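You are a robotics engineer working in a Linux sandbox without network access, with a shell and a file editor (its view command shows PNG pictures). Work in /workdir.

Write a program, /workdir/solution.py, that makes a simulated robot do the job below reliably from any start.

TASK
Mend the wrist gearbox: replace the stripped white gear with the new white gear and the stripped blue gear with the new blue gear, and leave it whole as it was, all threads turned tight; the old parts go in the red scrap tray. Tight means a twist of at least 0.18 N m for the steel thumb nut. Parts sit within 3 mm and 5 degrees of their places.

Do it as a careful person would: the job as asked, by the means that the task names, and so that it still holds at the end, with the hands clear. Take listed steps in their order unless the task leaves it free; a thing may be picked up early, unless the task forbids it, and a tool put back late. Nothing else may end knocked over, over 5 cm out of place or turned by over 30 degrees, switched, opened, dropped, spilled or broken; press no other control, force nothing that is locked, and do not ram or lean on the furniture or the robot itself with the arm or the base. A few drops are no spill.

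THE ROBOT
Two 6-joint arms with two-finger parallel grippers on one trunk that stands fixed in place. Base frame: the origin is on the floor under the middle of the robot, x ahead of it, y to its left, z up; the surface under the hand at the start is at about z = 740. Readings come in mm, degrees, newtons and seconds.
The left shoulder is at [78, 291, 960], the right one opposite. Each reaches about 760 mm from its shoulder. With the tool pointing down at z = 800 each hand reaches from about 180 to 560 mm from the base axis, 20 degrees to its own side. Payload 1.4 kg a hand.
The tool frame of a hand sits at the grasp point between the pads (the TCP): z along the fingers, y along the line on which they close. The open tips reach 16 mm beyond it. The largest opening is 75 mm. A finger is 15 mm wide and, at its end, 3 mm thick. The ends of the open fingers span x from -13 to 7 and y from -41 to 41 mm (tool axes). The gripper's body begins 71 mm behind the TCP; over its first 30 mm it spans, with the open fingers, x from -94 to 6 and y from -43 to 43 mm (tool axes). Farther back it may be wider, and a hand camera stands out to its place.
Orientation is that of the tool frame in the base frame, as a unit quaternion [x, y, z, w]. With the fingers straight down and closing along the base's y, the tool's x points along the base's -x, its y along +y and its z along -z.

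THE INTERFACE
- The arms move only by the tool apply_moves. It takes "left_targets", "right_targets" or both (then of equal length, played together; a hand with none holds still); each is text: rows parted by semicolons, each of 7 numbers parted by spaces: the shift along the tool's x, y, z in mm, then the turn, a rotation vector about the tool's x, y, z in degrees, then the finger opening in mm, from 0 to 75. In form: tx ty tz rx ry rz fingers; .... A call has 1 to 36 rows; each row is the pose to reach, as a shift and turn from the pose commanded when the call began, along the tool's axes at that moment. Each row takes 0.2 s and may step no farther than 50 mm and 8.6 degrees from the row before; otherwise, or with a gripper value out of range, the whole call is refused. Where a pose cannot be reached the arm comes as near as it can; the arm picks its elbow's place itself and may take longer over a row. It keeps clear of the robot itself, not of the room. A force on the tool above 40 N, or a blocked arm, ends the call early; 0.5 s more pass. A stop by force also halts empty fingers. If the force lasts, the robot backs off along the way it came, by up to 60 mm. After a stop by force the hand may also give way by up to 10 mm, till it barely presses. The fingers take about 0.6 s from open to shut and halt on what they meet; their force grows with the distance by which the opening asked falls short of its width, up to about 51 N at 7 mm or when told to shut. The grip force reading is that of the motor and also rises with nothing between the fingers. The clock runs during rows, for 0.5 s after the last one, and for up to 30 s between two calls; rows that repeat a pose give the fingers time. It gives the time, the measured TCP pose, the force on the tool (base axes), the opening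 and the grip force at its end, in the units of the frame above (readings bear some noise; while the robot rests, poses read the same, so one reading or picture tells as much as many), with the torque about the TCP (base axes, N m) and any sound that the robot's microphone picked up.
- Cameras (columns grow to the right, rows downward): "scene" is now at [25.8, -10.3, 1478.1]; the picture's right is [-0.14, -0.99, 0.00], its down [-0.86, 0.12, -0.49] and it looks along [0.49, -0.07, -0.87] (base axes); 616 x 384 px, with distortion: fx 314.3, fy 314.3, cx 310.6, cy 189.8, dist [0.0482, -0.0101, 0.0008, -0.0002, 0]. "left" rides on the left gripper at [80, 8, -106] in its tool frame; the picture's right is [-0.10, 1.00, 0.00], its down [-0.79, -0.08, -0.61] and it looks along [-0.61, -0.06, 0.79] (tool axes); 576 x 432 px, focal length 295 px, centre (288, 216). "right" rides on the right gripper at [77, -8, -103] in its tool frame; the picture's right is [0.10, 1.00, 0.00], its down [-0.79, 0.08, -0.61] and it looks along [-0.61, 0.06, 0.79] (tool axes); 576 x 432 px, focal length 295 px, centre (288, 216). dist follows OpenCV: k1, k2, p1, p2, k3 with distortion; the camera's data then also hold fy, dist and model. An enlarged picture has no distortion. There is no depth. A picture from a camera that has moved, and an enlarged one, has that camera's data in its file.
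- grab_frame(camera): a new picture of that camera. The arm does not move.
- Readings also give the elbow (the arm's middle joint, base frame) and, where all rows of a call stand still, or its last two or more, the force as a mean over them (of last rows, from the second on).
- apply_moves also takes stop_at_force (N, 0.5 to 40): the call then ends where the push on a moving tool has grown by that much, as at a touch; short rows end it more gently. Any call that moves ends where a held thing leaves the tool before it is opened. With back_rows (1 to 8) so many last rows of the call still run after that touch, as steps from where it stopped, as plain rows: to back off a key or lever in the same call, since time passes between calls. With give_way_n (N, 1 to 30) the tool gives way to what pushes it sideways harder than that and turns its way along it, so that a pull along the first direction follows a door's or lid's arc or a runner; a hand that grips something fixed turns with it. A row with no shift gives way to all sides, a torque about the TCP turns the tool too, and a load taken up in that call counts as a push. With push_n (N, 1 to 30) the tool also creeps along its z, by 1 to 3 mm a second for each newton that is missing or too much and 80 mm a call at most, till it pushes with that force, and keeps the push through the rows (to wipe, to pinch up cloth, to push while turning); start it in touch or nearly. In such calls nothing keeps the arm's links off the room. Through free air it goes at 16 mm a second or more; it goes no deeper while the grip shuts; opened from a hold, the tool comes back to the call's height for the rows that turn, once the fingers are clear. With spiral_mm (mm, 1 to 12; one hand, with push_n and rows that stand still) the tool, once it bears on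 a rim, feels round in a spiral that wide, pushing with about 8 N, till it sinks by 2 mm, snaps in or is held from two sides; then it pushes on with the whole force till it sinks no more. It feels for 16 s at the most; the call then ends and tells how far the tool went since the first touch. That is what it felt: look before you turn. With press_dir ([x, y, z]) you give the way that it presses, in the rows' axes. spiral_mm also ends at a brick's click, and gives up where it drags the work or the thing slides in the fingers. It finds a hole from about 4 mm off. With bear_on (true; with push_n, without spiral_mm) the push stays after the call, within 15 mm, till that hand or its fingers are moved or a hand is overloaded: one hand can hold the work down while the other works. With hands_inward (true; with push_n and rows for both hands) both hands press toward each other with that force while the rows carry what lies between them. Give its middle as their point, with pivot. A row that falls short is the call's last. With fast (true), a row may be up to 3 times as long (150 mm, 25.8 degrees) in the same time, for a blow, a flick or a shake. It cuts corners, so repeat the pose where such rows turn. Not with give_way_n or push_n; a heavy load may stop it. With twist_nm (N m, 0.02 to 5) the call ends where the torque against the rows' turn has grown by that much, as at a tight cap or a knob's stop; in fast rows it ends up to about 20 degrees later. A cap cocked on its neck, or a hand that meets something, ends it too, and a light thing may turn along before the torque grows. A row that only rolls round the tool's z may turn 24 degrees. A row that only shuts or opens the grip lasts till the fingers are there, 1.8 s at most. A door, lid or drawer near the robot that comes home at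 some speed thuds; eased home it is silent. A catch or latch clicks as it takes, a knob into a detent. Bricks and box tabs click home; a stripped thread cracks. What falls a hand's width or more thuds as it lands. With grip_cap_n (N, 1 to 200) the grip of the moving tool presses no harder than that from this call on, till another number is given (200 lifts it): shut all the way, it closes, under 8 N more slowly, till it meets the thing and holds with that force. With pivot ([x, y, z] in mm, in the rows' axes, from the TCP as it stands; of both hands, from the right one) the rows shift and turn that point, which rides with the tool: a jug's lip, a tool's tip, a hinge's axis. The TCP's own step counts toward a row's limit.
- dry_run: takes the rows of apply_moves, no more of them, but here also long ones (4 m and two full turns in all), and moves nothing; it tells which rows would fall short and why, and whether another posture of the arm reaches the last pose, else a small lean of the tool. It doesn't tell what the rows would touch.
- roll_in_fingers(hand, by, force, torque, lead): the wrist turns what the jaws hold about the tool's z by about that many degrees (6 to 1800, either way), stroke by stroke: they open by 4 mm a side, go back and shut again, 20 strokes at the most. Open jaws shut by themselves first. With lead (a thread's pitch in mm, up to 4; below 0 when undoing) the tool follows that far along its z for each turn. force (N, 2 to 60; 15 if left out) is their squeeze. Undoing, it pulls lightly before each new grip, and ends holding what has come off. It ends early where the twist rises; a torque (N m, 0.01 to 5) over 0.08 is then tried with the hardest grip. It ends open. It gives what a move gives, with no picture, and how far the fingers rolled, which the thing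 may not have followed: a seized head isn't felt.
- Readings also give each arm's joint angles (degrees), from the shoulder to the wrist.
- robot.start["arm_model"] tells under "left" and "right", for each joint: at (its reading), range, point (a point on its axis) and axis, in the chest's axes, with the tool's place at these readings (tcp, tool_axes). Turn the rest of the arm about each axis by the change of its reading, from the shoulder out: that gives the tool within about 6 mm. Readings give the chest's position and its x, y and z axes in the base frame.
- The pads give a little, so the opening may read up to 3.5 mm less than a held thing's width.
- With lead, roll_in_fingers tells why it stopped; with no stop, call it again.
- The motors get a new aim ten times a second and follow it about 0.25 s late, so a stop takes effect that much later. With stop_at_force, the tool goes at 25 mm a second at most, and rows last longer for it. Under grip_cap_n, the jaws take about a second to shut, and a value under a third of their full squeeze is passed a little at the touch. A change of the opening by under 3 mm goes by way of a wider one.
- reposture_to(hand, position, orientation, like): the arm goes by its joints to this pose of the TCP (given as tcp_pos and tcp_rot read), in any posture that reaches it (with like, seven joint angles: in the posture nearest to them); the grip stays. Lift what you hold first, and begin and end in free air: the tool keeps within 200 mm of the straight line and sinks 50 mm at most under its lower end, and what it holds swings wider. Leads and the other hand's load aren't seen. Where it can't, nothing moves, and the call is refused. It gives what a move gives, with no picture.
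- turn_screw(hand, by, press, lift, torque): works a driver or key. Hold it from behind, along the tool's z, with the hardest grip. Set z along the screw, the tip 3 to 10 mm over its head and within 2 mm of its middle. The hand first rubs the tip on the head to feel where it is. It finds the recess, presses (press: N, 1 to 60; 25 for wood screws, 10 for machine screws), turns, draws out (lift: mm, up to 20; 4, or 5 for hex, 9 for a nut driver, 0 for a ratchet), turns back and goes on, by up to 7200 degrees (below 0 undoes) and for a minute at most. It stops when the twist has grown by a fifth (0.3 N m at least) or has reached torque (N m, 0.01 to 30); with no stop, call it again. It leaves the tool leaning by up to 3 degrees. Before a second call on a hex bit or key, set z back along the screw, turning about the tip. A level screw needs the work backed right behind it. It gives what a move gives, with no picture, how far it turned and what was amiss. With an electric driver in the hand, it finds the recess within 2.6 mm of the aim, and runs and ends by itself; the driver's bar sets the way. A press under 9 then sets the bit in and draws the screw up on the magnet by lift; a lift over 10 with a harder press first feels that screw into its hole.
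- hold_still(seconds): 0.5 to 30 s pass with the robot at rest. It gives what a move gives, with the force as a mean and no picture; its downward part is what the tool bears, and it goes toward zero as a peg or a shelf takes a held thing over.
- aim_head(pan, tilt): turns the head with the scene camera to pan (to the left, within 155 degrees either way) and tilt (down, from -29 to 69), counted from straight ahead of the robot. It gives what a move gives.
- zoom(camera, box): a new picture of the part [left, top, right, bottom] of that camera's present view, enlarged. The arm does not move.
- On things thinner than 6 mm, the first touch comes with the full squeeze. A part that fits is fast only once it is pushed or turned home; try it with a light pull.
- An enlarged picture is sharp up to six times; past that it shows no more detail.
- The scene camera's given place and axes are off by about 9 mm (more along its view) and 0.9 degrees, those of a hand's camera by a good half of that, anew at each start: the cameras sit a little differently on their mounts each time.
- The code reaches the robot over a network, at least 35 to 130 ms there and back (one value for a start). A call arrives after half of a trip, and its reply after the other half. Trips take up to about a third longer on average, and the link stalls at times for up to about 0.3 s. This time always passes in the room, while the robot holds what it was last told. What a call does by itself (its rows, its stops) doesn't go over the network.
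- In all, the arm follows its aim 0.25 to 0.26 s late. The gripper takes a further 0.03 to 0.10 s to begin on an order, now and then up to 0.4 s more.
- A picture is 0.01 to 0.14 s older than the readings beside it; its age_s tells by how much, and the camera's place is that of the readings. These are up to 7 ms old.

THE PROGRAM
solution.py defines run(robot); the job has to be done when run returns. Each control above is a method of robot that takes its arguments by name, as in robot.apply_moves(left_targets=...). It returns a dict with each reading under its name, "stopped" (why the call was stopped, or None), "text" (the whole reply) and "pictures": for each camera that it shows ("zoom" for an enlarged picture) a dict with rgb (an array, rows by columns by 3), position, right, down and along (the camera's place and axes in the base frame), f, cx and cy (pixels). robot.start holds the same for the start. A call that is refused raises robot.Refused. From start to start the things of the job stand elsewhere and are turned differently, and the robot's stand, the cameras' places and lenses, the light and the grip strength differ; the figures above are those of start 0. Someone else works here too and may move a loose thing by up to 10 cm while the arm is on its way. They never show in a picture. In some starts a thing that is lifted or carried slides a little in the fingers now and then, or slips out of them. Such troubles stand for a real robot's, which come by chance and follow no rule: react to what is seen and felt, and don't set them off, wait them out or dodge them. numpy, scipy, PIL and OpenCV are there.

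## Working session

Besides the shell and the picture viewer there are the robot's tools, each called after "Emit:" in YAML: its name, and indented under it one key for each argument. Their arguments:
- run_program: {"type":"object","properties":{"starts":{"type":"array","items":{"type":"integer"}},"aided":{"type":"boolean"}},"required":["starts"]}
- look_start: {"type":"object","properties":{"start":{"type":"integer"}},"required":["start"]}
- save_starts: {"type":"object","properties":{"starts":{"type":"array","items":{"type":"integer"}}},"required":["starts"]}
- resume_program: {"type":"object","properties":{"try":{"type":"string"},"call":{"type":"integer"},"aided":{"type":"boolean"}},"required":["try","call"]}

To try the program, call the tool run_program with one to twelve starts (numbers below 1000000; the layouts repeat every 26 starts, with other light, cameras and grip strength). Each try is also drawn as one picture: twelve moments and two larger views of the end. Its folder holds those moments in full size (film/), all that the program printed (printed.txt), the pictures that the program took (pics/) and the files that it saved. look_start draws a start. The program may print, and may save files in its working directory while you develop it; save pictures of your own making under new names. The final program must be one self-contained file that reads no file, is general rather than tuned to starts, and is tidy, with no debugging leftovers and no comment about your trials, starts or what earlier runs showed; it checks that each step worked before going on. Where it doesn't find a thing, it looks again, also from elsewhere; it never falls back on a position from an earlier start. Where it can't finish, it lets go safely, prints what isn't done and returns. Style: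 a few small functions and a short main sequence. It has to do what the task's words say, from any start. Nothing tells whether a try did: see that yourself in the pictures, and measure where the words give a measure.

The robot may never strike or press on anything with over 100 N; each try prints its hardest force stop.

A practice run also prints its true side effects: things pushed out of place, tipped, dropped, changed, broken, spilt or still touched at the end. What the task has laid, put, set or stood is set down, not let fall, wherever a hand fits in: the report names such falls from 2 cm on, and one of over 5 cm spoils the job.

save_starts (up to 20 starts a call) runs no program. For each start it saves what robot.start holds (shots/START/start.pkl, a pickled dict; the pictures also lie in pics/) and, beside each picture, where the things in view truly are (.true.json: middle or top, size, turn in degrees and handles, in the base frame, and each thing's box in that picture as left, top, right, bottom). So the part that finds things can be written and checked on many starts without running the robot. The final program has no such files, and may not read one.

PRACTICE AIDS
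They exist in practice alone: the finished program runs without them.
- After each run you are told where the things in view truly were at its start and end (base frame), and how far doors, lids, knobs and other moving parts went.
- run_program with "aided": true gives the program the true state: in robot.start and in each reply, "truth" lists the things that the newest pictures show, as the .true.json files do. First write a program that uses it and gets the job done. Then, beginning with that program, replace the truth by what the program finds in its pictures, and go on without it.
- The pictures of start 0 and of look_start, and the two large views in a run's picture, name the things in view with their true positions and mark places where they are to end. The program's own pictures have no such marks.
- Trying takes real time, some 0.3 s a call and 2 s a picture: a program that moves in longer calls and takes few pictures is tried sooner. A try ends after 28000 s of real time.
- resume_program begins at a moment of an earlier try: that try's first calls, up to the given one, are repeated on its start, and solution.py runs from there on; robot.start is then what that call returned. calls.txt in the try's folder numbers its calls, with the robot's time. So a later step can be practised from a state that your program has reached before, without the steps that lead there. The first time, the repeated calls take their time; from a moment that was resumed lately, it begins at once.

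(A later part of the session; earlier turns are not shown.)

View /tmp/a.png

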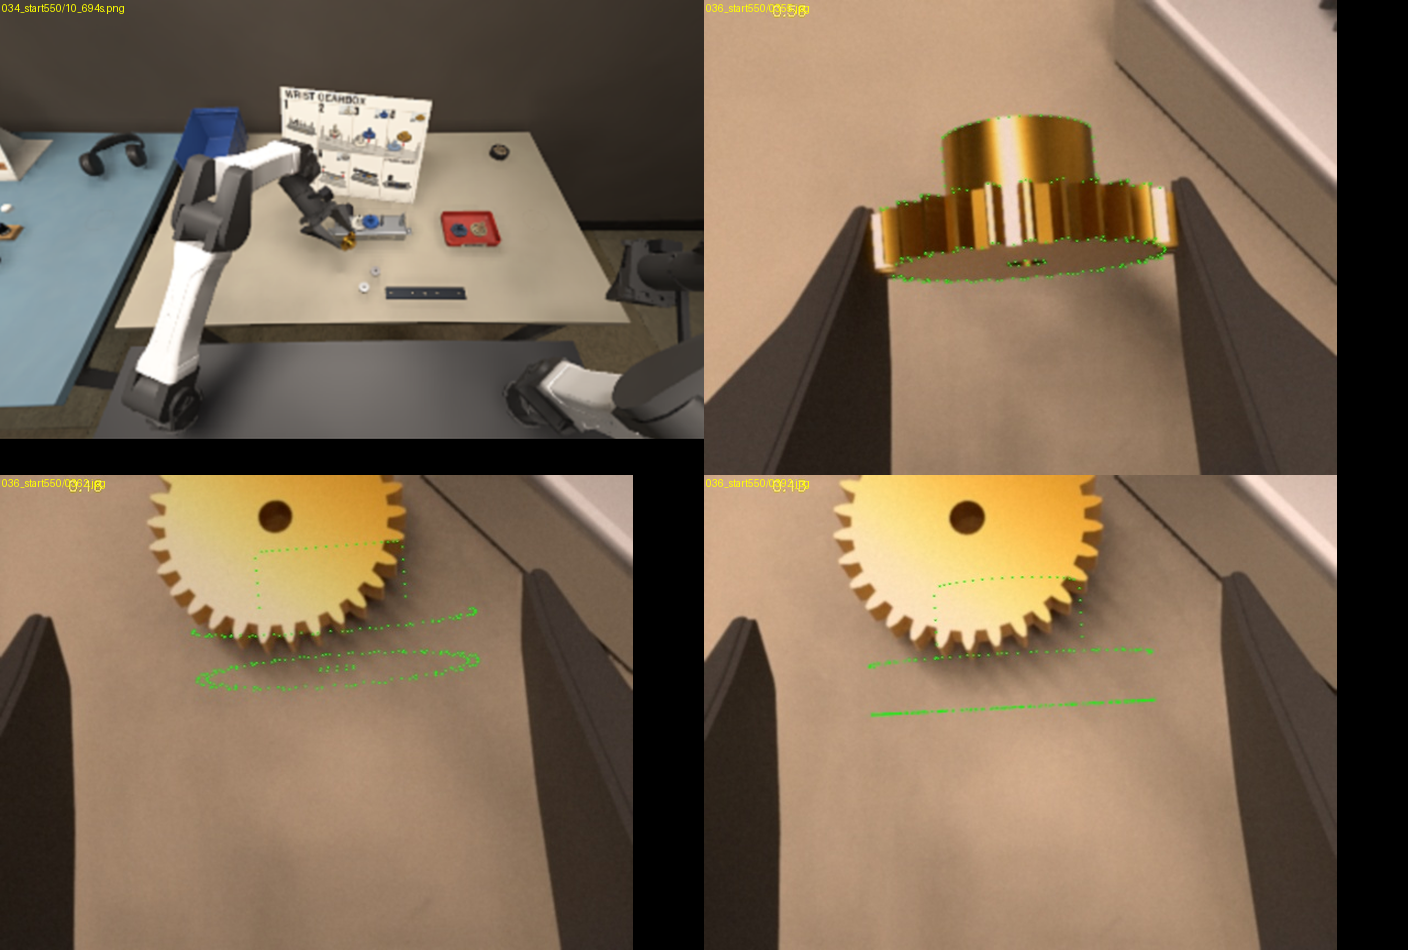

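```bash
cd /workdir && wc -l dev/mend.py && sed -n 1,420p dev/mend.py
```

```text
1543 dev/mend.py
"""Mend the wrist gearbox: swap its two stripped gears and close it up again.

Lengths are in mm and angles in degrees. A pose is a 4x4 matrix, in the base frame
unless said otherwise. Things are located by fitting their outlines to the edges in
a picture. Each look at the gearbox also corrects the arm's idea of its own pose.
"""
from copy import deepcopy
from itertools import islice, product
from operator import itemgetter

import cv2
import numpy as np
from numpy.linalg import inv, norm
from scipy.spatial.transform import Rotation
from scipy.stats import qmc

TABLE = 740.0           # height of the work surface
TRAVEL = TABLE + 150    # finger ends clear everything on it at this height
THREAD = 6              # turns (and mm) from a nut's first bite to its seat
TIGHT = 0.38            # N m read on a nut, to be sure of 0.18 beyond the joints' friction
FIRM = 0.45             # N m read on a nut, at which it is turned no farther
UP = np.array([0.0, 0.0, 1.0])
first, second = itemgetter(0), itemgetter(1)


class Mishap(Exception):
    """A step did not work out; it may be tried again."""


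class Stuck(Exception):
    """The job cannot be finished."""


# ------------------------------------------------------------------ geometry

def unit(v):
    return v / norm(v, axis=-1, keepdims=True)


def pose(shift=(0, 0, 0), turn=(0, 0, 0)):
    T = np.eye(4)
    T[:3, :3] = Rotation.from_rotvec(turn, degrees=True).as_matrix()
    T[:3, 3] = shift
    return T


def frame(origin, axes):
    return pose(origin, Rotation.from_matrix(np.transpose(axes)).as_rotvec(degrees=True))


def twist(T):
    return np.r_[T[:3, 3], Rotation.from_matrix(T[:3, :3]).as_rotvec(degrees=True)]


def apply(T, points):
    return np.asarray(points, float) @ T[:3, :3].T + T[:3, 3]


def nudge(T, shift, turn=(0, 0, 0)):
    """T shifted, and turned about its own origin, along the base's axes."""
    return pose(T[:3, 3] + shift, turn) @ pose(-T[:3, 3]) @ T


def gap(A, B):
    """The shift and turn that nudge B onto A."""
    return np.r_[A[:3, 3] - B[:3, 3], twist(A @ inv(B))[3:]]


def spin(angle):
    return pose(turn=angle * UP)


def heading(v):
    return np.degrees(np.arctan2(v[1], v[0]))


def lean(T):
    """The angle between a frame's z and the vertical."""
    return np.degrees(np.arccos(min(1, abs(T[2, 2]))))


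def tipped(T):
    """The angle by which a part's axis is off the upright; 180 on its head."""
    return np.degrees(np.arccos(np.clip(T[2, 2], -1, 1)))


def tilt_of(tool):
    return np.degrees(np.arctan2(-tool[2, 0], -tool[2, 2]))


def wrap(angle):
    return (angle + 180) % 360 - 180


def aim(point, yaw, tilt):
    """The tool with its finger ends at point, leaning by tilt toward the heading yaw."""
    return pose(point, yaw * UP) @ pose(turn=(0, 180 - tilt, 0)) @ pose(-16 * UP)


# ------------------------------------------------------------------ shapes
# An outline is an array of rows: a point on an edge, then that edge's direction.

def line(a, b, step=2.0):
    a, b = np.array(a, float), np.array(b, float)
    n = max(2, int(norm(b - a) / step))
    return np.c_[a + (np.arange(n)[:, None] + 0.5) / n * (b - a), np.tile(unit(b - a), (n, 1))]


def ring(radius, z, y=0):
    a = np.linspace(0, 2 * np.pi, max(12, int(4 * radius)), endpoint=False)
    cos, sin = np.cos(a), np.sin(a)
    return np.c_[radius * cos, radius * sin + y, 0 * a + z, -sin, cos, 0 * a]


def rectangle(x, y, z, corner=0):
    return np.vstack([line((s * x, corner - y, z), (s * x, y - corner, z), 3) for s in (-1, 1)]
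                     + [line((corner - x, s * y, z), (x - corner, s * y, z)) for s in (-1, 1)])


def moved(T, outline):
    return np.c_[apply(T, outline[:, :3]), outline[:, 3:] @ T[:3, :3].T]


def teeth():
    """The outline of a 30-tooth wheel, 8 mm thick."""
    flank = np.array([[21.6, 1.02, 0, 1, -0.08, 0], [23.2, 0.65, 0, 0.92, -0.39, 0]])
    tooth = np.vstack([flank, flank * [1, -1, 1, 1, -1, 1], [23.9, 0, 0, 0, 1, 0], [20.6, 2.16, 0, -0.1, 1, 0]])
    return np.vstack([moved(pose(z * UP, angle * UP), tooth) for z in (0, 7.9) for angle in range(0, 360, 12)])


class Rod:
    """An upright cylinder."""

    def __init__(self, radius, low, high, y=0):
        self.radius, self.low, self.high, self.axis = radius, low, high, np.array([0, y, 0.0])

    def outline(self, eye):
        toward = (eye - self.axis) * [1, 1, 0]
        cos = min(1, self.radius / norm(toward))
        along, across = unit(toward) * cos, np.cross(UP, unit(toward)) * np.sqrt(1 - cos ** 2)
        feet = [self.axis + self.radius * (along + s * across) for s in (-1, 1)]
        return np.vstack([ring(self.radius, z, self.axis[1]) for z in (self.low, self.high)]
                         + [line(p + self.low * UP, p + self.high * UP) for p in feet])

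    def hides(self, points, rays):
        span = (np.array([self.low + 0.25, self.high - 0.25]) - points[:, 2:]) / rays[:, 2:]
        enter, leave = np.sort(span).clip(0, 1).T
        start, way = (points - self.axis)[:, :2], rays[:, :2]
        t = np.clip(-(start * way).sum(1) / (way ** 2).sum(1), enter, leave)
        return (leave > enter) & (norm(start + t[:, None] * way, axis=1) < self.radius - 0.25)

    def distance(self, points):
        out = norm((points - self.axis)[:, :2], axis=1) - self.radius
        return np.hypot(out.clip(0), (points[:, 2] - self.high).clip(0))


class Block:
    """A box between two corners."""

    def __init__(self, low, high):
        self.low, self.high = np.array(low, float), np.array(high, float)

    def hides(self, points, rays):
        a, b = (self.low + 0.25 - points) / rays, (self.high - 0.25 - points) / rays
        return np.minimum(a, b).max(1).clip(0) < np.maximum(a, b).min(1).clip(max=1)

    def distance(self, points):
        return norm(points - points.clip(self.low, self.high), axis=1)


class Thing:
    """A shape with its origin in the middle of its underside, and its pose, if known.

    rods and marks make up its outline, bulk is the rest of its body, top is the flat
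    outline by which it is spotted from afar, and tint is its log colour over the table's.
    """

    def __init__(self, name, top, rods=(), bulk=(), marks=(), tint=(0, 0, 0)):
        self.name, self.top, self.tint = name, top, np.array(tint)
        self.rods, self.solids, self.marks = list(rods), [*rods, *bulk], list(marks)
        radii = norm(top[:, :2], axis=1)
        self.round, self.size, self.height = np.ptp(radii) < 1, radii.max(), top[0, 2]
        self.pose = None

    def outline(self, eye):
        return np.vstack([rod.outline(eye) for rod in self.rods] + self.marks)

    def hull(self, place):
        return apply(place, self.outline(np.array([500.0, 0, 500]))[:, :3])

    def hides(self, points, eye, place):
        points, eye = apply(inv(place), points), apply(inv(place), eye)
        return np.any([solid.hides(points, eye - points + 1e-6) for solid in self.solids], axis=0)

    def distance(self, points):
        points = apply(inv(self.pose), points)
        return np.min([solid.distance(points) for solid in self.solids], axis=0)


class Part(Thing):
    """A loose part of the gearbox.

    seat is its (y, z) there and entry the height of the pin that it goes onto. neck is
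    the height from which up it is gripped, with its width there; rim is the same for its
    widest place, by which it is taken when it has fallen over.
    """

    def __init__(self, name, seat, entry, neck, rim, **shape):
        super().__init__(name, **shape)
        self.seat, self.entry, self.neck, self.rim = pose((0, *seat)), entry, neck, rim
        self.where, self.width, self.lost_at = 'gearbox', neck[1], None

    @property
    def opening(self):
        return self.width + 13

    def doubt(self, shift, turn):
        """The spreads of its pose. Round its own axis, a round part is known to a tooth's pitch."""
        return [shift, shift, shift, turn, turn, 3.6 if self.round else min(turn, 2)]

    def lose(self):
        self.where, self.pose, self.lost_at = 'loose', None, self.pose[:3, 3]

    def attitudes(self):
        """Turns that cover the ways in which it can come to lie."""
        if not self.round:
            return [spin(yaw) for yaw in range(-90, 90, 3)]
        return [spin(137.5 * k) @ pose(turn=(0, np.degrees(np.arccos(1 - k / 200)), 0)) for k in range(401)]

    def grasp(self, yaw, tilt):
        """The tool's pose on it. The flatter the fingers lie, the farther in and up they go."""
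        top = max([self.height] + [rod.high for rod in self.rods])
        height = np.interp(tilt, (45, 62), (self.neck[0] + 5.5 * np.sin(np.radians(tilt)), top - 2))
        return aim(apply(spin(yaw), (np.interp(tilt, (25, 55), (0, 3.5)), 0, height)), yaw, tilt)


def gear(name, seat, hub_radius, hub_low, grip_z, tint=(0, 0, 0)):
    high = 79 - seat[1]
    return Part(name, seat, 88.5, (grip_z, 2 * hub_radius - 1), (4, 46.5), top=ring(23, 8), tint=tint,
                rods=[Rod(hub_radius, hub_low, high)], bulk=[Rod(22.5, 0, 7.9), Rod(10.5, 8, hub_low)],
                marks=[teeth(), ring(3.15, high), ring(3.15, 0)])


def thumb_nut(name, y):
    return Part(name, (y, 88), 100, (4, 25), (10, 25), top=ring(13, 15), rods=[Rod(13, 5, 15), Rod(7.3, 0, 5)],
                marks=[moved(spin(angle), ring(3.2, z)) for angle in (0, 15) for z in (0, 15)])


def bearing_bar():
    top = rectangle(14.9, 101.9, 8)
    holes = [ring(3.5, 8, y) for y in (-88, -31.5, 0, 31.5, 88)]
    return Part('bearing bar', (0, 80), 100, (0.5, 30), (4, 30), top=top,
                bulk=[Block((-14.9, -101.9, 0), (14.9, 101.9, 8))],
                marks=[top, rectangle(14.9, 101.9, 0), *holes])


def casing():
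    label = [(-30.4, 9.2, 6), (-30.4, -72.2, 6), (-30.4, -72.2, 26.3), (-30.4, 9.2, 26.3)]
    rods, marks = [], [line(label[i - 1], label[i], 2.5) for i in range(4)]
    for s in (-1, 1):
        rods += [Rod(6.95, 40, 80, 88 * s), Rod(2.95, 80, 98.3, 88 * s)]
        marks += [ring(1.9, 99.9, 88 * s), ring(4.55, 8.5, 114 * s),
                  line((-10, 123.7 * s, 5.5), (10, 123.7 * s, 5.5))]
    for y, collar in ((-31.5, 58.8), (0, 49.8), (31.5, 40.9)):
        rods += [Rod(5.5, 40, collar, y), Rod(3, collar, 85.3, y)]
        marks += [ring(1.4, 88.5, y)]
    bulk = [Block((-30, -102, 0), (30, 102, 39.5)), Block((-12, -124, 0), (12, 124, 5.5)),
            Block((30, 48, 0), (83, 78, 36)), Rod(10.5, 40, 49, 63)]
    return Thing('gearbox', rectangle(14.9, 101.9, 88), rods, bulk, marks, tint=(-0.9, -0.85, -0.75))


def scrap_tray():
    rim = rectangle(54.5, 74.5, 27.5, corner=12)
    walls = [Block((x - 1, -73, 0), (x + 1, 73, 27.5)) for x in (-52, 52)]
    walls += [Block((-53, y - 1, 0), (53, y + 1, 27.5)) for y in (-72, 72)]
    return Thing('red scrap tray', rim, bulk=[Block((-52, -72, 0), (52, 72, 4)), *walls],
                 marks=[rim, rectangle(53.5, 73.5, 3, corner=12)], tint=(0, -0.7, -0.65))


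# ------------------------------------------------------------------ fitting outlines

class View:
    """A picture with the pose of its camera. Pixels under the given hulls are not used."""

    def __init__(self, picture, camera, hulls=()):
        self.image = cv2.GaussianBlur(picture['rgb'].astype(np.float32), (0, 0), 0.8)
        self.camera, self.eye, self.f = camera, camera[:3, 3], picture['f']
        self.centre = np.array([picture['cx'], picture['cy']]) - 0.5
        self.size = np.array(self.image.shape[1::-1])
        self.clear = np.zeros(self.image.shape[:2], np.uint8)
        self.clear[3:-3, 3:-3] = 1
        self.mask(hulls)

    def mask(self, hulls):
        for hull in hulls:
            cv2.fillConvexPoly(self.clear, cv2.convexHull(self.project(hull).astype(np.int32)), 0)

    def project(self, points):
        p = apply(inv(self.camera), points)
        return p[..., :2] / p[..., 2:].clip(1) * self.f + self.centre

    def sample(self, uv):
        return cv2.remap(self.image, uv.astype(np.float32), None, cv2.INTER_LINEAR,
                         borderMode=cv2.BORDER_REPLICATE)

    def shows(self, uv):
        uv = uv.clip(0, self.size - 1).astype(int)
        return self.clear[uv[..., 1], uv[..., 0]] > 0

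    def slid(self, T, point, uv):
        """The pose T swung round the eye till its point is at the pixel uv."""
        ray = self.camera[:3, :3] @ np.r_[(uv - self.centre) / self.f, 1]
        turn = np.degrees(np.cross(unit(apply(T, point) - self.eye), unit(ray)))
        return pose(self.eye, turn) @ pose(-self.eye) @ T

    def trace(self, outline, everywhere=False):
        """Which rows of an outline are in the clear (or anywhere in the picture), their pixels and normals."""
        uv = self.project(outline[:, :3])
        along = unit(self.project(outline[:, :3] + 0.05 * outline[:, 3:]) - uv + 1e-12)
        seen = ((uv > 0) & (uv < self.size - 1)).all(1) if everywhere else self.shows(uv)
        seen &= abs((unit(outline[:, :3] - self.eye) * outline[:, 3:]).sum(1)) < 0.95       # not end on
        return seen, uv[seen], along[seen, ::-1] * [1, -1]

    def crossings(self, uv, normals, reach):
        """Offsets and strengths (0 to 1) of the picture's edges along each normal."""
        steps = np.arange(-reach - 2, reach + 3)
        across = uv[:, None] + steps[:, None] * normals[:, None]
        profile = np.mean([self.sample(across + k * normals[:, None, ::-1] * [1, -1]) for k in range(-2, 3)], 0)
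        slope = norm(profile[:, 2:] - profile[:, :-2], axis=2)
        a, b, c = slope[:, :-2], slope[:, 1:-1], slope[:, 2:]
        peak = (b > a) & (b >= c)
        contrast = (b / (profile[:, 2:-2].mean(2) + 25)) ** 2
        return (steps[2:-2] + peak * 0.5 * (a - c) / np.minimum(a - 2 * b + c, -1e-9),
                peak * contrast / (contrast + 0.06 ** 2))


def edge_maps(image, clear, shrink):
    """How much more edge than usual each pixel has, for twelve directions."""
    smooth = cv2.GaussianBlur(np.log(image + 25), (0, 0), 0.4 * shrink)
    gx, gy = cv2.Sobel(smooth, -1, 1, 0) / 4, cv2.Sobel(smooth, -1, 0, 1) / 4
    xx, xy, yy = (gx * gx).sum(2), (gx * gy).sum(2), (gy * gy).sum(2)
    maps = []
    for angle in np.arange(12) * np.pi / 6:
        aligned = ((xx - yy) * np.cos(angle) + 2 * xy * np.sin(angle)).clip(0) / (xx + yy + 1e-9)
        edge = (aligned ** 4 * (xx + yy) / (xx + yy + 0.06 ** 2) * clear).astype(np.float32)
        edge = cv2.resize(edge, None, fx=1 / shrink, fy=1 / shrink, interpolation=cv2.INTER_AREA)
        maps.append(cv2.GaussianBlur(edge, (0, 0), 0.8) - 0.7 * cv2.blur(edge, (13, 13)))
    return np.array(maps)


def direction_bins(normals):
    return np.round(np.arctan2(normals[:, 1], normals[:, 0]) / np.pi * 12).astype(int) % 12


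def agreement(normals, values):
    """The mean of values over an outline's points; low unless its edges along and across both have their share."""
    main = np.linalg.eigh(normals.T @ normals)[1][:, 1]
    along = (normals @ main) ** 2
    weights = np.array([along / (along.sum() + 3), (1 - along) / (len(along) - along.sum() + 3)], np.float32)
    return np.sqrt(np.tensordot(weights, values, 1).clip(0).prod(0))


def best_matches(view, trials, middle, reach, least=-1):
    """Slide outlines, each at a trial pose, over the picture by up to reach pixels: the six best poses."""
    shrink = 2 if reach < 70 else 3
    r = int(reach / shrink)
    maps = np.pad(edge_maps(view.image, view.clear, shrink), ((0, 0), (r, r + 1), (r, r + 1)))
    windows = np.lib.stride_tricks.sliding_window_view(maps, (2 * r + 1, 2 * r + 1), (1, 2))
    pixel, ranked = view.project(middle), []
    for outline, T in trials:
        centre = outline[:, :3].mean(0)
        T = view.slid(T, centre, pixel)
        uv, normals = view.trace(moved(T, outline), everywhere=True)[1:]
        u, v = np.round((uv + 0.5) / shrink - 0.5).astype(int).T
        match = agreement(normals, windows[direction_bins(normals), v, u])
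        shift = (np.array(np.unravel_index(match.argmax(), match.shape))[::-1] - r) * shrink
        ranked.append((match.max(), view.slid(T, centre, pixel + shift)))
    return [T for score, T in sorted(ranked, key=first, reverse=True)[:6] if score > least]


def refine(views, outline, T, guess, doubt, slack):
    """Pull an outline onto the edges within slack pixels: pose, score (0 to 1), covariance."""
    for tolerance in np.geomspace(slack, 0.7, 2 + int(2 * np.log(slack))):
        matches = []
        for view in views:
            width = max(0.7, tolerance * (view.f / views[0].f) ** 0.5)
            seen, uv, normals = view.trace(moved(T, outline))
            if seen.any():
                matches.append((view, width, outline[seen, :3], uv, normals,
                                *view.crossings(uv, normals, int(2.5 * width) + 2)))
        for _ in range(3):
            hessian, hits = inv(doubt), []
            pull = -hessian @ twist(inv(guess) @ T)
            for view, width, points, uv, normals, offsets, strengths in matches:
                misses = offsets - ((view.project(apply(T, points)) - uv) * normals).sum(1)[:, None]
                weights = strengths * np.exp(-0.5 * (misses / width) ** 2)
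                miss, hit = misses[np.arange(len(uv)), weights.argmax(1)], weights.max(1)
                in_camera = inv(view.camera) @ T
                p = apply(in_camera, points)
                slope = np.c_[normals, -(normals * p[:, :2]).sum(1) / p[:, 2]] * view.f / p[:, 2:]
                slope = slope @ in_camera[:3, :3]
                J = np.c_[slope, np.radians(np.cross(points, slope))]
                weighted = J.T * hit / (2 * width) ** 2
                hessian, pull = hessian + weighted @ J, pull + weighted @ miss
                hits.append(agreement(normals, hit))
            step = np.linalg.solve(hessian, pull)
            T = T @ pose(step[:3], step[3:])
    return T, np.mean(hits or [0]), inv(hessian)


def fit(views, outline, guess, doubt):
    """Fit an outline whose pose is guess, with the covariance doubt in its own frame."""
    doubt = np.diag(np.square(doubt)) if np.ndim(doubt) == 1 else doubt
    middle, best = outline[:, :3].mean(0), (guess, -1, doubt)
    shifts = [views[0].project(apply(guess @ pose(x[:3], x[3:]), middle)) for x in np.linalg.cholesky(doubt).T]
    spread = norm(shifts - views[0].project(apply(guess, middle)))
    for share in (1, 0.5, 0.25):
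        samples = (qmc.Halton(6, seed=0).random(64) - 0.5) * 3.4 * share @ np.linalg.cholesky(doubt).T
        starts = best_matches(views[0], [(outline, best[0] @ pose(x[:3], x[3:])) for x in samples],
                              apply(best[0], middle), min(150, 8 + 2.2 * share * spread))
```

```bash
cd /workdir && sed -n 420,800p dev/mend.py
```

```text
                              apply(best[0], middle), min(150, 8 + 2.2 * share * spread))
        T = max((refine(views[:1], outline, T, guess, doubt, 3) for T in starts), key=second)[0]
        best = max(best, refine(views, outline, T, guess, doubt, 1.5), key=second)
        if not 0.25 < best[1] < 0.62:
            break
    return best


# ------------------------------------------------------------------ cameras

class Camera:
    """The head's camera, or that of a hand."""

    def __init__(self, robot, name, hand=None):
        self.robot, self.name, self.hand = robot, name, hand
        self.picture = robot.start['pictures'][name]

    def pose(self):
        if self.hand:
            return self.hand.camera_pose()
        return frame(self.picture['position'], [self.picture[axis] for axis in ('right', 'down', 'along')])

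    def view(self, picture):
        return View(picture, self.pose(), self.hand.finger_hulls() if self.hand else ())

    def wide(self):
        if self.hand:
            self.hand.settle()
        self.picture = self.robot.grab_frame(camera=self.name)['pictures'][self.name]
        return self.view(self.picture)

    def zoom(self, point, half_width):
        """A picture that reaches half_width mm to the left and right of point."""
        if self.hand:
            self.hand.settle()
        wide = View(self.picture, self.pose())
        depth = max(50, apply(inv(wide.camera), point)[2])
        half = np.clip(half_width / depth * wide.f / wide.size[0], 0.08, 0.49) * wide.size
        centre = wide.project(point).clip(half, wide.size - half)
        box = [int(edge) for edge in np.r_[centre - half, centre + half]]
        return self.view(self.robot.zoom(camera=self.name, box=box)['pictures']['zoom'])


class Survey:
    """Views of the bench, laid out as a map seen from above."""
    CELL = 2
    GRID = np.dstack(np.meshgrid(np.arange(240, 860, CELL), np.arange(-620, 620, CELL)))

    def __init__(self, views):
        self.views = views

    def map(self, height):
        points = np.dstack([self.GRID, np.full(self.GRID.shape[:2], TABLE + height)])
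        image, known = np.zeros(points.shape, np.float32), np.zeros(points.shape[:2], np.uint8)
        for view in self.views:
            uv = view.project(points)
            fresh = view.shows(uv) & (known == 0)
            image[fresh], known[fresh] = view.sample(uv)[fresh], 1
        return image, cv2.erode(known, np.ones((5, 5)))

    def read(self, layer, points):
        u, v = np.moveaxis(((points[..., :2] - self.GRID[0, 0]) / self.CELL).astype(int), -1, 0)
        return layer[v.clip(0, layer.shape[0] - 1), u.clip(0, layer.shape[1] - 1)]

    def peaks(self, layer, apart):
        """The cells of a layer's peaks, the highest first."""
        while layer.max() > 0:
            cell = np.unravel_index(layer.argmax(), layer.shape)
            yield cell
            layer = layer * (norm(self.GRID - self.GRID[cell], axis=2) > apart)

    def slope(self, image):
        smooth = cv2.GaussianBlur(np.log(image + 25), (0, 0), 0.7)
        return np.hypot(norm(cv2.Sobel(smooth, -1, 1, 0), axis=2), norm(cv2.Sobel(smooth, -1, 0, 1), axis=2))

    def covered(self, things, margin):
        """The cells of the table that things hide, and those within a margin of them."""
        floor = np.dstack([self.GRID, np.full(self.GRID.shape[:2], TABLE)]).reshape(-1, 3)
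        hidden = np.any([thing.hides(floor, self.views[0].eye, thing.pose) for thing in things], axis=0)
        return cv2.dilate(hidden.reshape(self.GRID.shape[:2]).astype(np.uint8), np.ones((margin + 1,) * 2))

    def spots(self, thing):
        """The poses at which the map looks most like the top of a thing, best first."""
        image, known = self.map(thing.height)
        maps = np.pad(edge_maps(image, known, 1), ((0, 0), (60, 60), (60, 60)))
        windows = np.lib.stride_tricks.sliding_window_view(maps, known.shape, (1, 2))
        tint = np.log(image + 25) - np.log(cv2.medianBlur(image.astype(np.uint8), 151) + 25.0)
        like = np.exp(-(norm(tint - thing.tint, axis=2) / (0.3 + 0.4 * norm(thing.tint))) ** 2)
        yaws, scores = range(-90, -89 if thing.round else 90, 3), []
        for yaw in yaws:
            top = moved(spin(yaw), thing.top)
            cells = np.round(top[:, :2] / self.CELL).astype(int) + 60
            bins = direction_bins(top[:, 4:2:-1] * [1, -1])
            inside = cv2.fillConvexPoly(np.zeros((121, 121)), cv2.convexHull(cells.astype(np.int32)), 1)
            scores.append(sum(windows[b, v, u] for b, (u, v) in zip(bins, cells)) / len(top)
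                          * cv2.filter2D(like, -1, inside / inside.sum()))
        return [pose((*self.GRID[cell], TABLE), yaws[np.argmax([score[cell] for score in scores])] * UP)
                for cell in islice(self.peaks(np.max(scores, axis=0), 1.5 * thing.size), 6)]

    def room(self, things):
        """Each cell's distance from what is neither bare table nor one of things; below 0 inside it."""
        image, known = self.map(0)
        bare = (self.slope(image) < 0.45) & known | self.covered(things, 16)
        _, labels, stats, _ = cv2.connectedComponentsWithStats(cv2.erode(bare, np.ones((13, 13))))
        table = cv2.dilate((labels == 1 + stats[1:, cv2.CC_STAT_AREA].argmax()).astype(np.uint8), np.ones((13, 13)))
        table = cv2.morphologyEx(table, cv2.MORPH_CLOSE, np.ones((7, 7)))
        outside, inside = (cv2.distanceTransform(mask, cv2.DIST_L2, 5) for mask in (table, 1 - table))
        return (outside - inside) * self.CELL

    def news(self, earlier, things, size):
        """Points in line with what has turned up since an earlier survey, but for things; the plainest first."""
        (image, known), (before, known_before) = self.map(0), earlier.map(0)
        change = cv2.GaussianBlur(np.log(image + 25) - np.log(before + 25), (0, 0), 1)
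        change = norm(change - np.median(change[known > 0], axis=0), axis=2) - 0.3 * self.slope(before)
        fresh = (change > 0.1) & known & known_before & ~self.covered(things, 4)
        edges = cv2.GaussianBlur(fresh * (self.slope(image) - 0.2).clip(0, 0.6), (0, 0), 0.6 * size / self.CELL)
        return [np.r_[self.GRID[cell], TABLE] for cell in islice(self.peaks(edges - 0.01, 2 * size), 8)]


# ------------------------------------------------------------------ arms

# One finger, shut, in the tool frame: corners of its pad, then of its back.
FINGER = np.array([[5.7, 0, 16], [-5.2, 0.05, 16.1], [-19.6, 0.15, -0.1], [-45, 2, -29], [-70, 0, -62],
                   [5.9, 3.05, 15], [6, 7.67, -11], [6.2, 16.6, -32.7], [6, 34, -62]])
# The gripper's body, and the camera on its stalk.
BODY = np.array([[x, y, z] for x in (-94, -44, 6) for y in (-45, 0, 45) for z in (-71, -130)]
                + [[x, 0, -106] for x in (25, 45, 65)]
                + [[88 + x, y, -112 + z] for x, z in ((-14, 0), (0, 14), (14, 0)) for y in (-18, 18)], float)


def fingers(opening, rows):
    """Points or outline rows of a shut finger, as those of both fingers at an opening."""
    rows = rows + np.eye(rows.shape[1])[1] * opening / 2
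    return rows, rows * np.resize([1, -1, 1], rows.shape[1])


def headroom(tool, opening):
    """How far the tool can sink before it meets the plane z = 0."""
    return min(apply(tool, BODY)[:, 2].min() - 4, apply(tool, np.vstack(fingers(opening, FINGER)))[:, 2].min())


class Chain:
    """An arm's kinematics."""
    JOINTS = [0, 1, 3, 4, 5, 6]

    def __init__(self, model, chest):
        self.rest, self.limits = np.array(model['at'])[self.JOINTS], np.array(model['range'])[self.JOINTS]
        self.points = np.array(model['point'])[self.JOINTS] + chest
        self.axes = unit(np.array(model['axis'])[self.JOINTS])
        self.tool = frame(np.add(model['tcp'], chest), model['tool_axes'])

    def forward(self, angles):
        """The tool's pose, and how it moves per degree of each joint."""
        T, axes, points = np.eye(4), [], []
        turns = Rotation.from_rotvec(self.axes * (angles - self.rest)[:, None], degrees=True).as_matrix()
        for axis, point, turn in zip(self.axes, self.points, turns):
            axes.append(T[:3, :3] @ axis)
            points.append(apply(T, point))
            T[:3] = T[:3] @ np.block([[turn, (point - turn @ point)[:, None]], [np.eye(4)[3]]])
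        T = T @ self.tool
        return T, np.c_[np.radians(np.cross(axes, T[:3, 3] - points)), axes].T

    def solve(self, target, angles, margin=0):
        """Joint angles for a pose, kept margin from their limits, and whether they reach it."""
        scale = np.array([1, 1, 1, 3.5, 3.5, 3.5])
        for _ in range(30):
            T, J = self.forward(angles)
            error, J = gap(target, T) * scale, J * scale[:, None]
            if norm(error) < 0.3:
                return angles, True
            angles = angles + np.linalg.solve(J.T @ J + (0.002 + 0.0005 * error @ error) * np.eye(6), J.T @ error)
            angles = angles.clip(self.limits[:, 0] + margin, self.limits[:, 1] - margin)
        return angles, False


class Hand:
    """One arm. Poses given to it and by it are true ones, not those that its motors read."""
    # The spread of what the readings miss: joint offsets, the frame's offset, the
    # camera's turn on its mount, sag under load, and the joints' play.
    ERRORS = np.array([0.7, 1, 1, 2, 2, 2.5, 15, 15, 8, 0.3, 0.3, 1, 0.4, 0.4, 0.4,
                       0.5, 0.5, 0.5, 0.13, 0.05, 0.05, 0.1, 0.12, 0.15])

    def __init__(self, robot, name, side):
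        self.robot, self.name, self.side, self.reply = robot, name, side, robot.start
        self.chain = Chain(robot.start['arm_model'][name], robot.start['chest position'])
        self.camera = Camera(robot, name, self)
        self.mount = frame((79.5, 7.6 * side, -105.3), [[-0.0965 * side, 0.9953, 0],
                           [-0.787, -0.0765 * side, -0.612], [-0.609, -0.059 * side, 0.791]])
        self.errors, self.doubt = np.zeros(len(self.ERRORS)), np.diag(self.ERRORS ** 2)
        self.command, self.in_step, self.opening = self.read_pose(), False, 75
        self.last_look, self.parked, self.still = self.angles(), False, True
        self.part, self.grasp = None, None      # what it holds, and its pose in that part's frame

    def get(self, reading):
        return np.array(self.reply[f'{self.name}_{reading}'])

    def angles(self):
        return self.get('joint angles')[Chain.JOINTS]

    def read_pose(self):
        return pose(self.get('tcp_pos'), Rotation.from_quat(self.get('tcp_rot')).as_rotvec(degrees=True))

    def effect(self, angles):
        """How far each of the errors moves the tool."""
        T, J = self.chain.forward(angles)
        rigid = np.eye(6)
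        rigid[:3, 3:] = np.radians(np.cross(np.eye(3), T[:3, 3] - (450, 0, TABLE + 60))).T
        return np.hstack([J, rigid, np.zeros((6, 3)), J[:, 1:4] * -J[2, 1:4] / 5.2, J])

    def pose(self, errors=None):
        offset = self.effect(self.angles()) @ (self.errors if errors is None else errors)
        return nudge(self.read_pose(), offset[:3], offset[3:])

    def camera_pose(self, errors=None):
        errors = self.errors if errors is None else errors
        return self.pose(errors) @ self.mount @ pose(turn=errors[12:15])

    def finger_hulls(self):
        pieces = FINGER[[0, 1, 2, 5, 6]] + [0, 0, 1], FINGER[[2, 3, 4, 6, 7, 8]]
        pieces = [np.vstack([piece + [0, y, 0] for y in (-0.7, 1)]) for piece in pieces]
        hulls = [hull for piece in pieces for hull in fingers(self.get('opening'), piece)]
        return [apply(self.pose(), hull) for hull in hulls + [BODY[BODY[:, 0] < 10]]]

    def solve(self, target):
        """The command that brings the tool to a pose, and the joint angles near it."""
        command, angles = target, self.chain.rest
        for _ in range(2):
            angles, _ = self.chain.solve(command, angles)
            offset = -self.effect(angles) @ self.errors
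            command = nudge(target, offset[:3], offset[3:])
        return command, angles

    def strain(self, target):
        """How much too straight the elbow is at a pose to feel well; infinite if it is out of reach."""
        angles, reached = self.chain.solve(*self.solve(target), margin=5)
        return max(0, 55 - angles[2]) if reached and angles[2] > 22 else np.inf

    def reaches(self, target):
        return self.strain(target) < np.inf

    def easiest(self, options):
        """Of pairs of a cost and a pose, the best that the arm can work at and rise from."""
        best = np.inf, None
        for cost, tool in sorted(options, key=first):
            if cost < best[0] and self.reaches(nudge(tool, (TRAVEL - tool[2, 3]) * UP)):
                best = min(best, (cost + self.strain(tool), tool), key=first)
        return best

    def update(self, reply):
        """Take in new readings, and follow the held part."""
        self.reply, part = reply, self.part
        if part and self.get('opening') < part.width - 5:
            self.part = None
            part.lose()
            raise Mishap(f'the {part.name} slipped out of the fingers')
        if part:
            part.pose = self.pose() @ inv(self.grasp)

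    def settle(self):
        """Come to rest for a picture, which is a little older than the readings."""
        for _ in range(4):
            if not self.still:
                before = self.read_pose()
                self.update(self.robot.hold_still(seconds=0.5))
                self.still = norm(gap(self.read_pose(), before)) < 2

    def play(self, commands, openings, **options):
        """Run through commands. Returns whether one of the stops asked for has ended it."""
        rows = [' '.join(f'{value:.2f}' for value in (*twist(inv(self.command) @ command), opening))
                for command, opening in zip(commands, openings)]
        self.reply = self.robot.apply_moves(**{f'{self.name}_targets': ';'.join(rows)}, **options)
        self.command, self.opening, self.parked, self.still = commands[-1], openings[-1], False, False
        stopped = self.reply['stopped']
        if stopped or 'out of reach' in self.reply['text']:
            self.command, self.in_step = self.read_pose(), False
        self.update(self.reply)
        if stopped and not options:
            raise Mishap(f'the {self.name} arm was stopped: {stopped}')
        return bool(stopped)

    def glide(self, command, opening=None, step=30, rest=0, **options):
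        way = gap(command, self.command)
        n = int(np.ceil(max(1, norm(way[:3]) / step, norm(way[3:]) / 8)))
        n = min(n, 36 - rest)
        commands = [nudge(self.command, *np.split(way * min(1, k / n), 2)) for k in range(1, n + rest + 1)]
        return self.play(commands, [self.opening if opening is None else opening] * len(commands), **options)

    def move(self, target, **options):
        return self.glide(self.solve(target)[0], **options)

    def feel(self, target, beyond=0):
        """Go down to a pose, or a little beyond, till the tool touches; how high over it that is.

        The joints' friction can pass for a light touch, so an early one is tried again harder.
        """
        for force in (8, 12, 17):
            stopped = self.move(nudge(target, -beyond * UP), step=4, stop_at_force=force)
            height = gap(self.pose(), target)[2]
            if not stopped or height < 2:
                break
        return height

    def rise(self, height, **options):
        return self.glide(nudge(self.command, height * UP), **options)

    def grip(self, opening):
        self.glide(self.command, opening)

    def turn(self, point, angle, **options):
        """Turn about the upright through a point."""
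        pivot = apply(self.command @ inv(self.pose()), point)
        whole = [pose(pivot, a * UP) @ pose(-pivot) @ self.command
                 for a in np.linspace(0, angle, 2 + int(abs(angle) / 7))[1:]]
        return self.play(whole + whole[-1:], [self.opening] * (len(whole) + 1), **options)

    def resync(self):
        """After a stop it is not known exactly what is commanded; command the present pose afresh."""
        if not self.in_step:
            self.command, self.in_step, self.still = self.read_pose(), True, False
            self.update(self.robot.reposture_to(
                hand=self.name, position=self.get('tcp_pos').tolist(), orientation=self.get('tcp_rot').tolist(),
                like=self.get('joint angles').tolist()))

    def travel(self, target, opening=None):
        """Go up (and inward, at the end of the arm's reach), across, and down to a target."""
        for inward in (0, 25, 25):
            ends = apply(self.pose(), 16 * UP)
            if ends[2] < TRAVEL - 10:
                way = (TRAVEL - ends[2]) * UP + inward * unit((self.chain.points[0] - ends) * [1, 1, 0])
                self.glide(nudge(self.command, way))
            self.resync()
        drop = max(0, TRAVEL - apply(target, 16 * UP)[2])
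        over = nudge(target, drop * UP)
        if abs(self.solve(over)[1] - self.angles())[-1] > 130:      # the wrist may have to go the long way round
            halfway = nudge(self.pose(), *np.split(gap(over, self.pose()) / 2, 2))
            self.move(min(halfway, nudge(halfway, 0 * UP, 180 * UP), key=lambda T: abs(self.solve(T)[1][-1])), step=40)
        if drop > 10:
            self.move(over, opening=opening, step=40)
            self.resync()
        self.move(target, opening=opening, rest=1)

    def park(self):
        """Stand aside, out of the other arm's way and out of the head's view."""
        if not self.parked:
            self.travel(aim((240, 470 * self.side, TRAVEL + 45), 15 * self.side, 22))
            self.parked = True

    def find_mount(self):
        """Find where the camera sits, from the outline of the fingers."""
        outline = np.vstack([line(FINGER[a], FINGER[b], 1.5) for a, b in ((0, 1), (1, 2), (2, 3), (5, 6), (6, 7))]
                            + [line(FINGER[0] + [0, 0.2, 0], FINGER[0] + [0, 1, 0], 0.2)])
        view = self.camera.zoom(self.pose()[:3, 3], 50)
        view.clear[3:-3, 3:-3] = 1
        tool, score, _ = fit([view], np.vstack(fingers(self.get('opening'), outline)), self.pose(),
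                             [9, 9, 9, 0.4, 0.4, 0.4])
        if score < 0.6:
            raise Mishap(f'the {self.name} camera does not make out its fingers')
        self.mount = inv(tool) @ self.pose() @ self.mount

    def correct(self, views, outline, place):
        """Update the errors (a Kalman step) from views of an outline that is known to be at place."""
        keep = np.r_[np.ones(18), np.exp(-np.abs(self.angles() - self.last_look) / 0.3 - 0.3)]
        self.errors, self.last_look = self.errors * keep, self.angles()
        self.doubt = self.doubt * np.outer(keep, keep) + np.diag(self.ERRORS ** 2 * (1 - keep ** 2))
        H = np.transpose([twist(inv(place) @ views[0].camera @ inv(self.camera_pose(self.errors + 0.1 * e)) @ place)
                          for e in np.eye(len(self.errors))]) / 0.1
        expected = H @ self.doubt @ H.T + np.diag([0.2, 0.2, 0.2, 0.06, 0.06, 0.06]) ** 2
        seen, score, noise = fit(views, outline, place, 2 * expected)
        if score < 0.5:
            self.doubt = self.doubt + np.diag(0.3 * self.ERRORS) ** 2
            raise Mishap(f'the {self.name} camera does not make out the gearbox')
        gain = self.doubt @ H.T @ inv(expected + 4 * noise)
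        self.errors = self.errors + gain @ twist(inv(place) @ seen)
        self.doubt = self.doubt - gain @ H @ self.doubt


# ------------------------------------------------------------------ the bench

class Bench:
    """What is known of the things, and how to see and reach them."""
```

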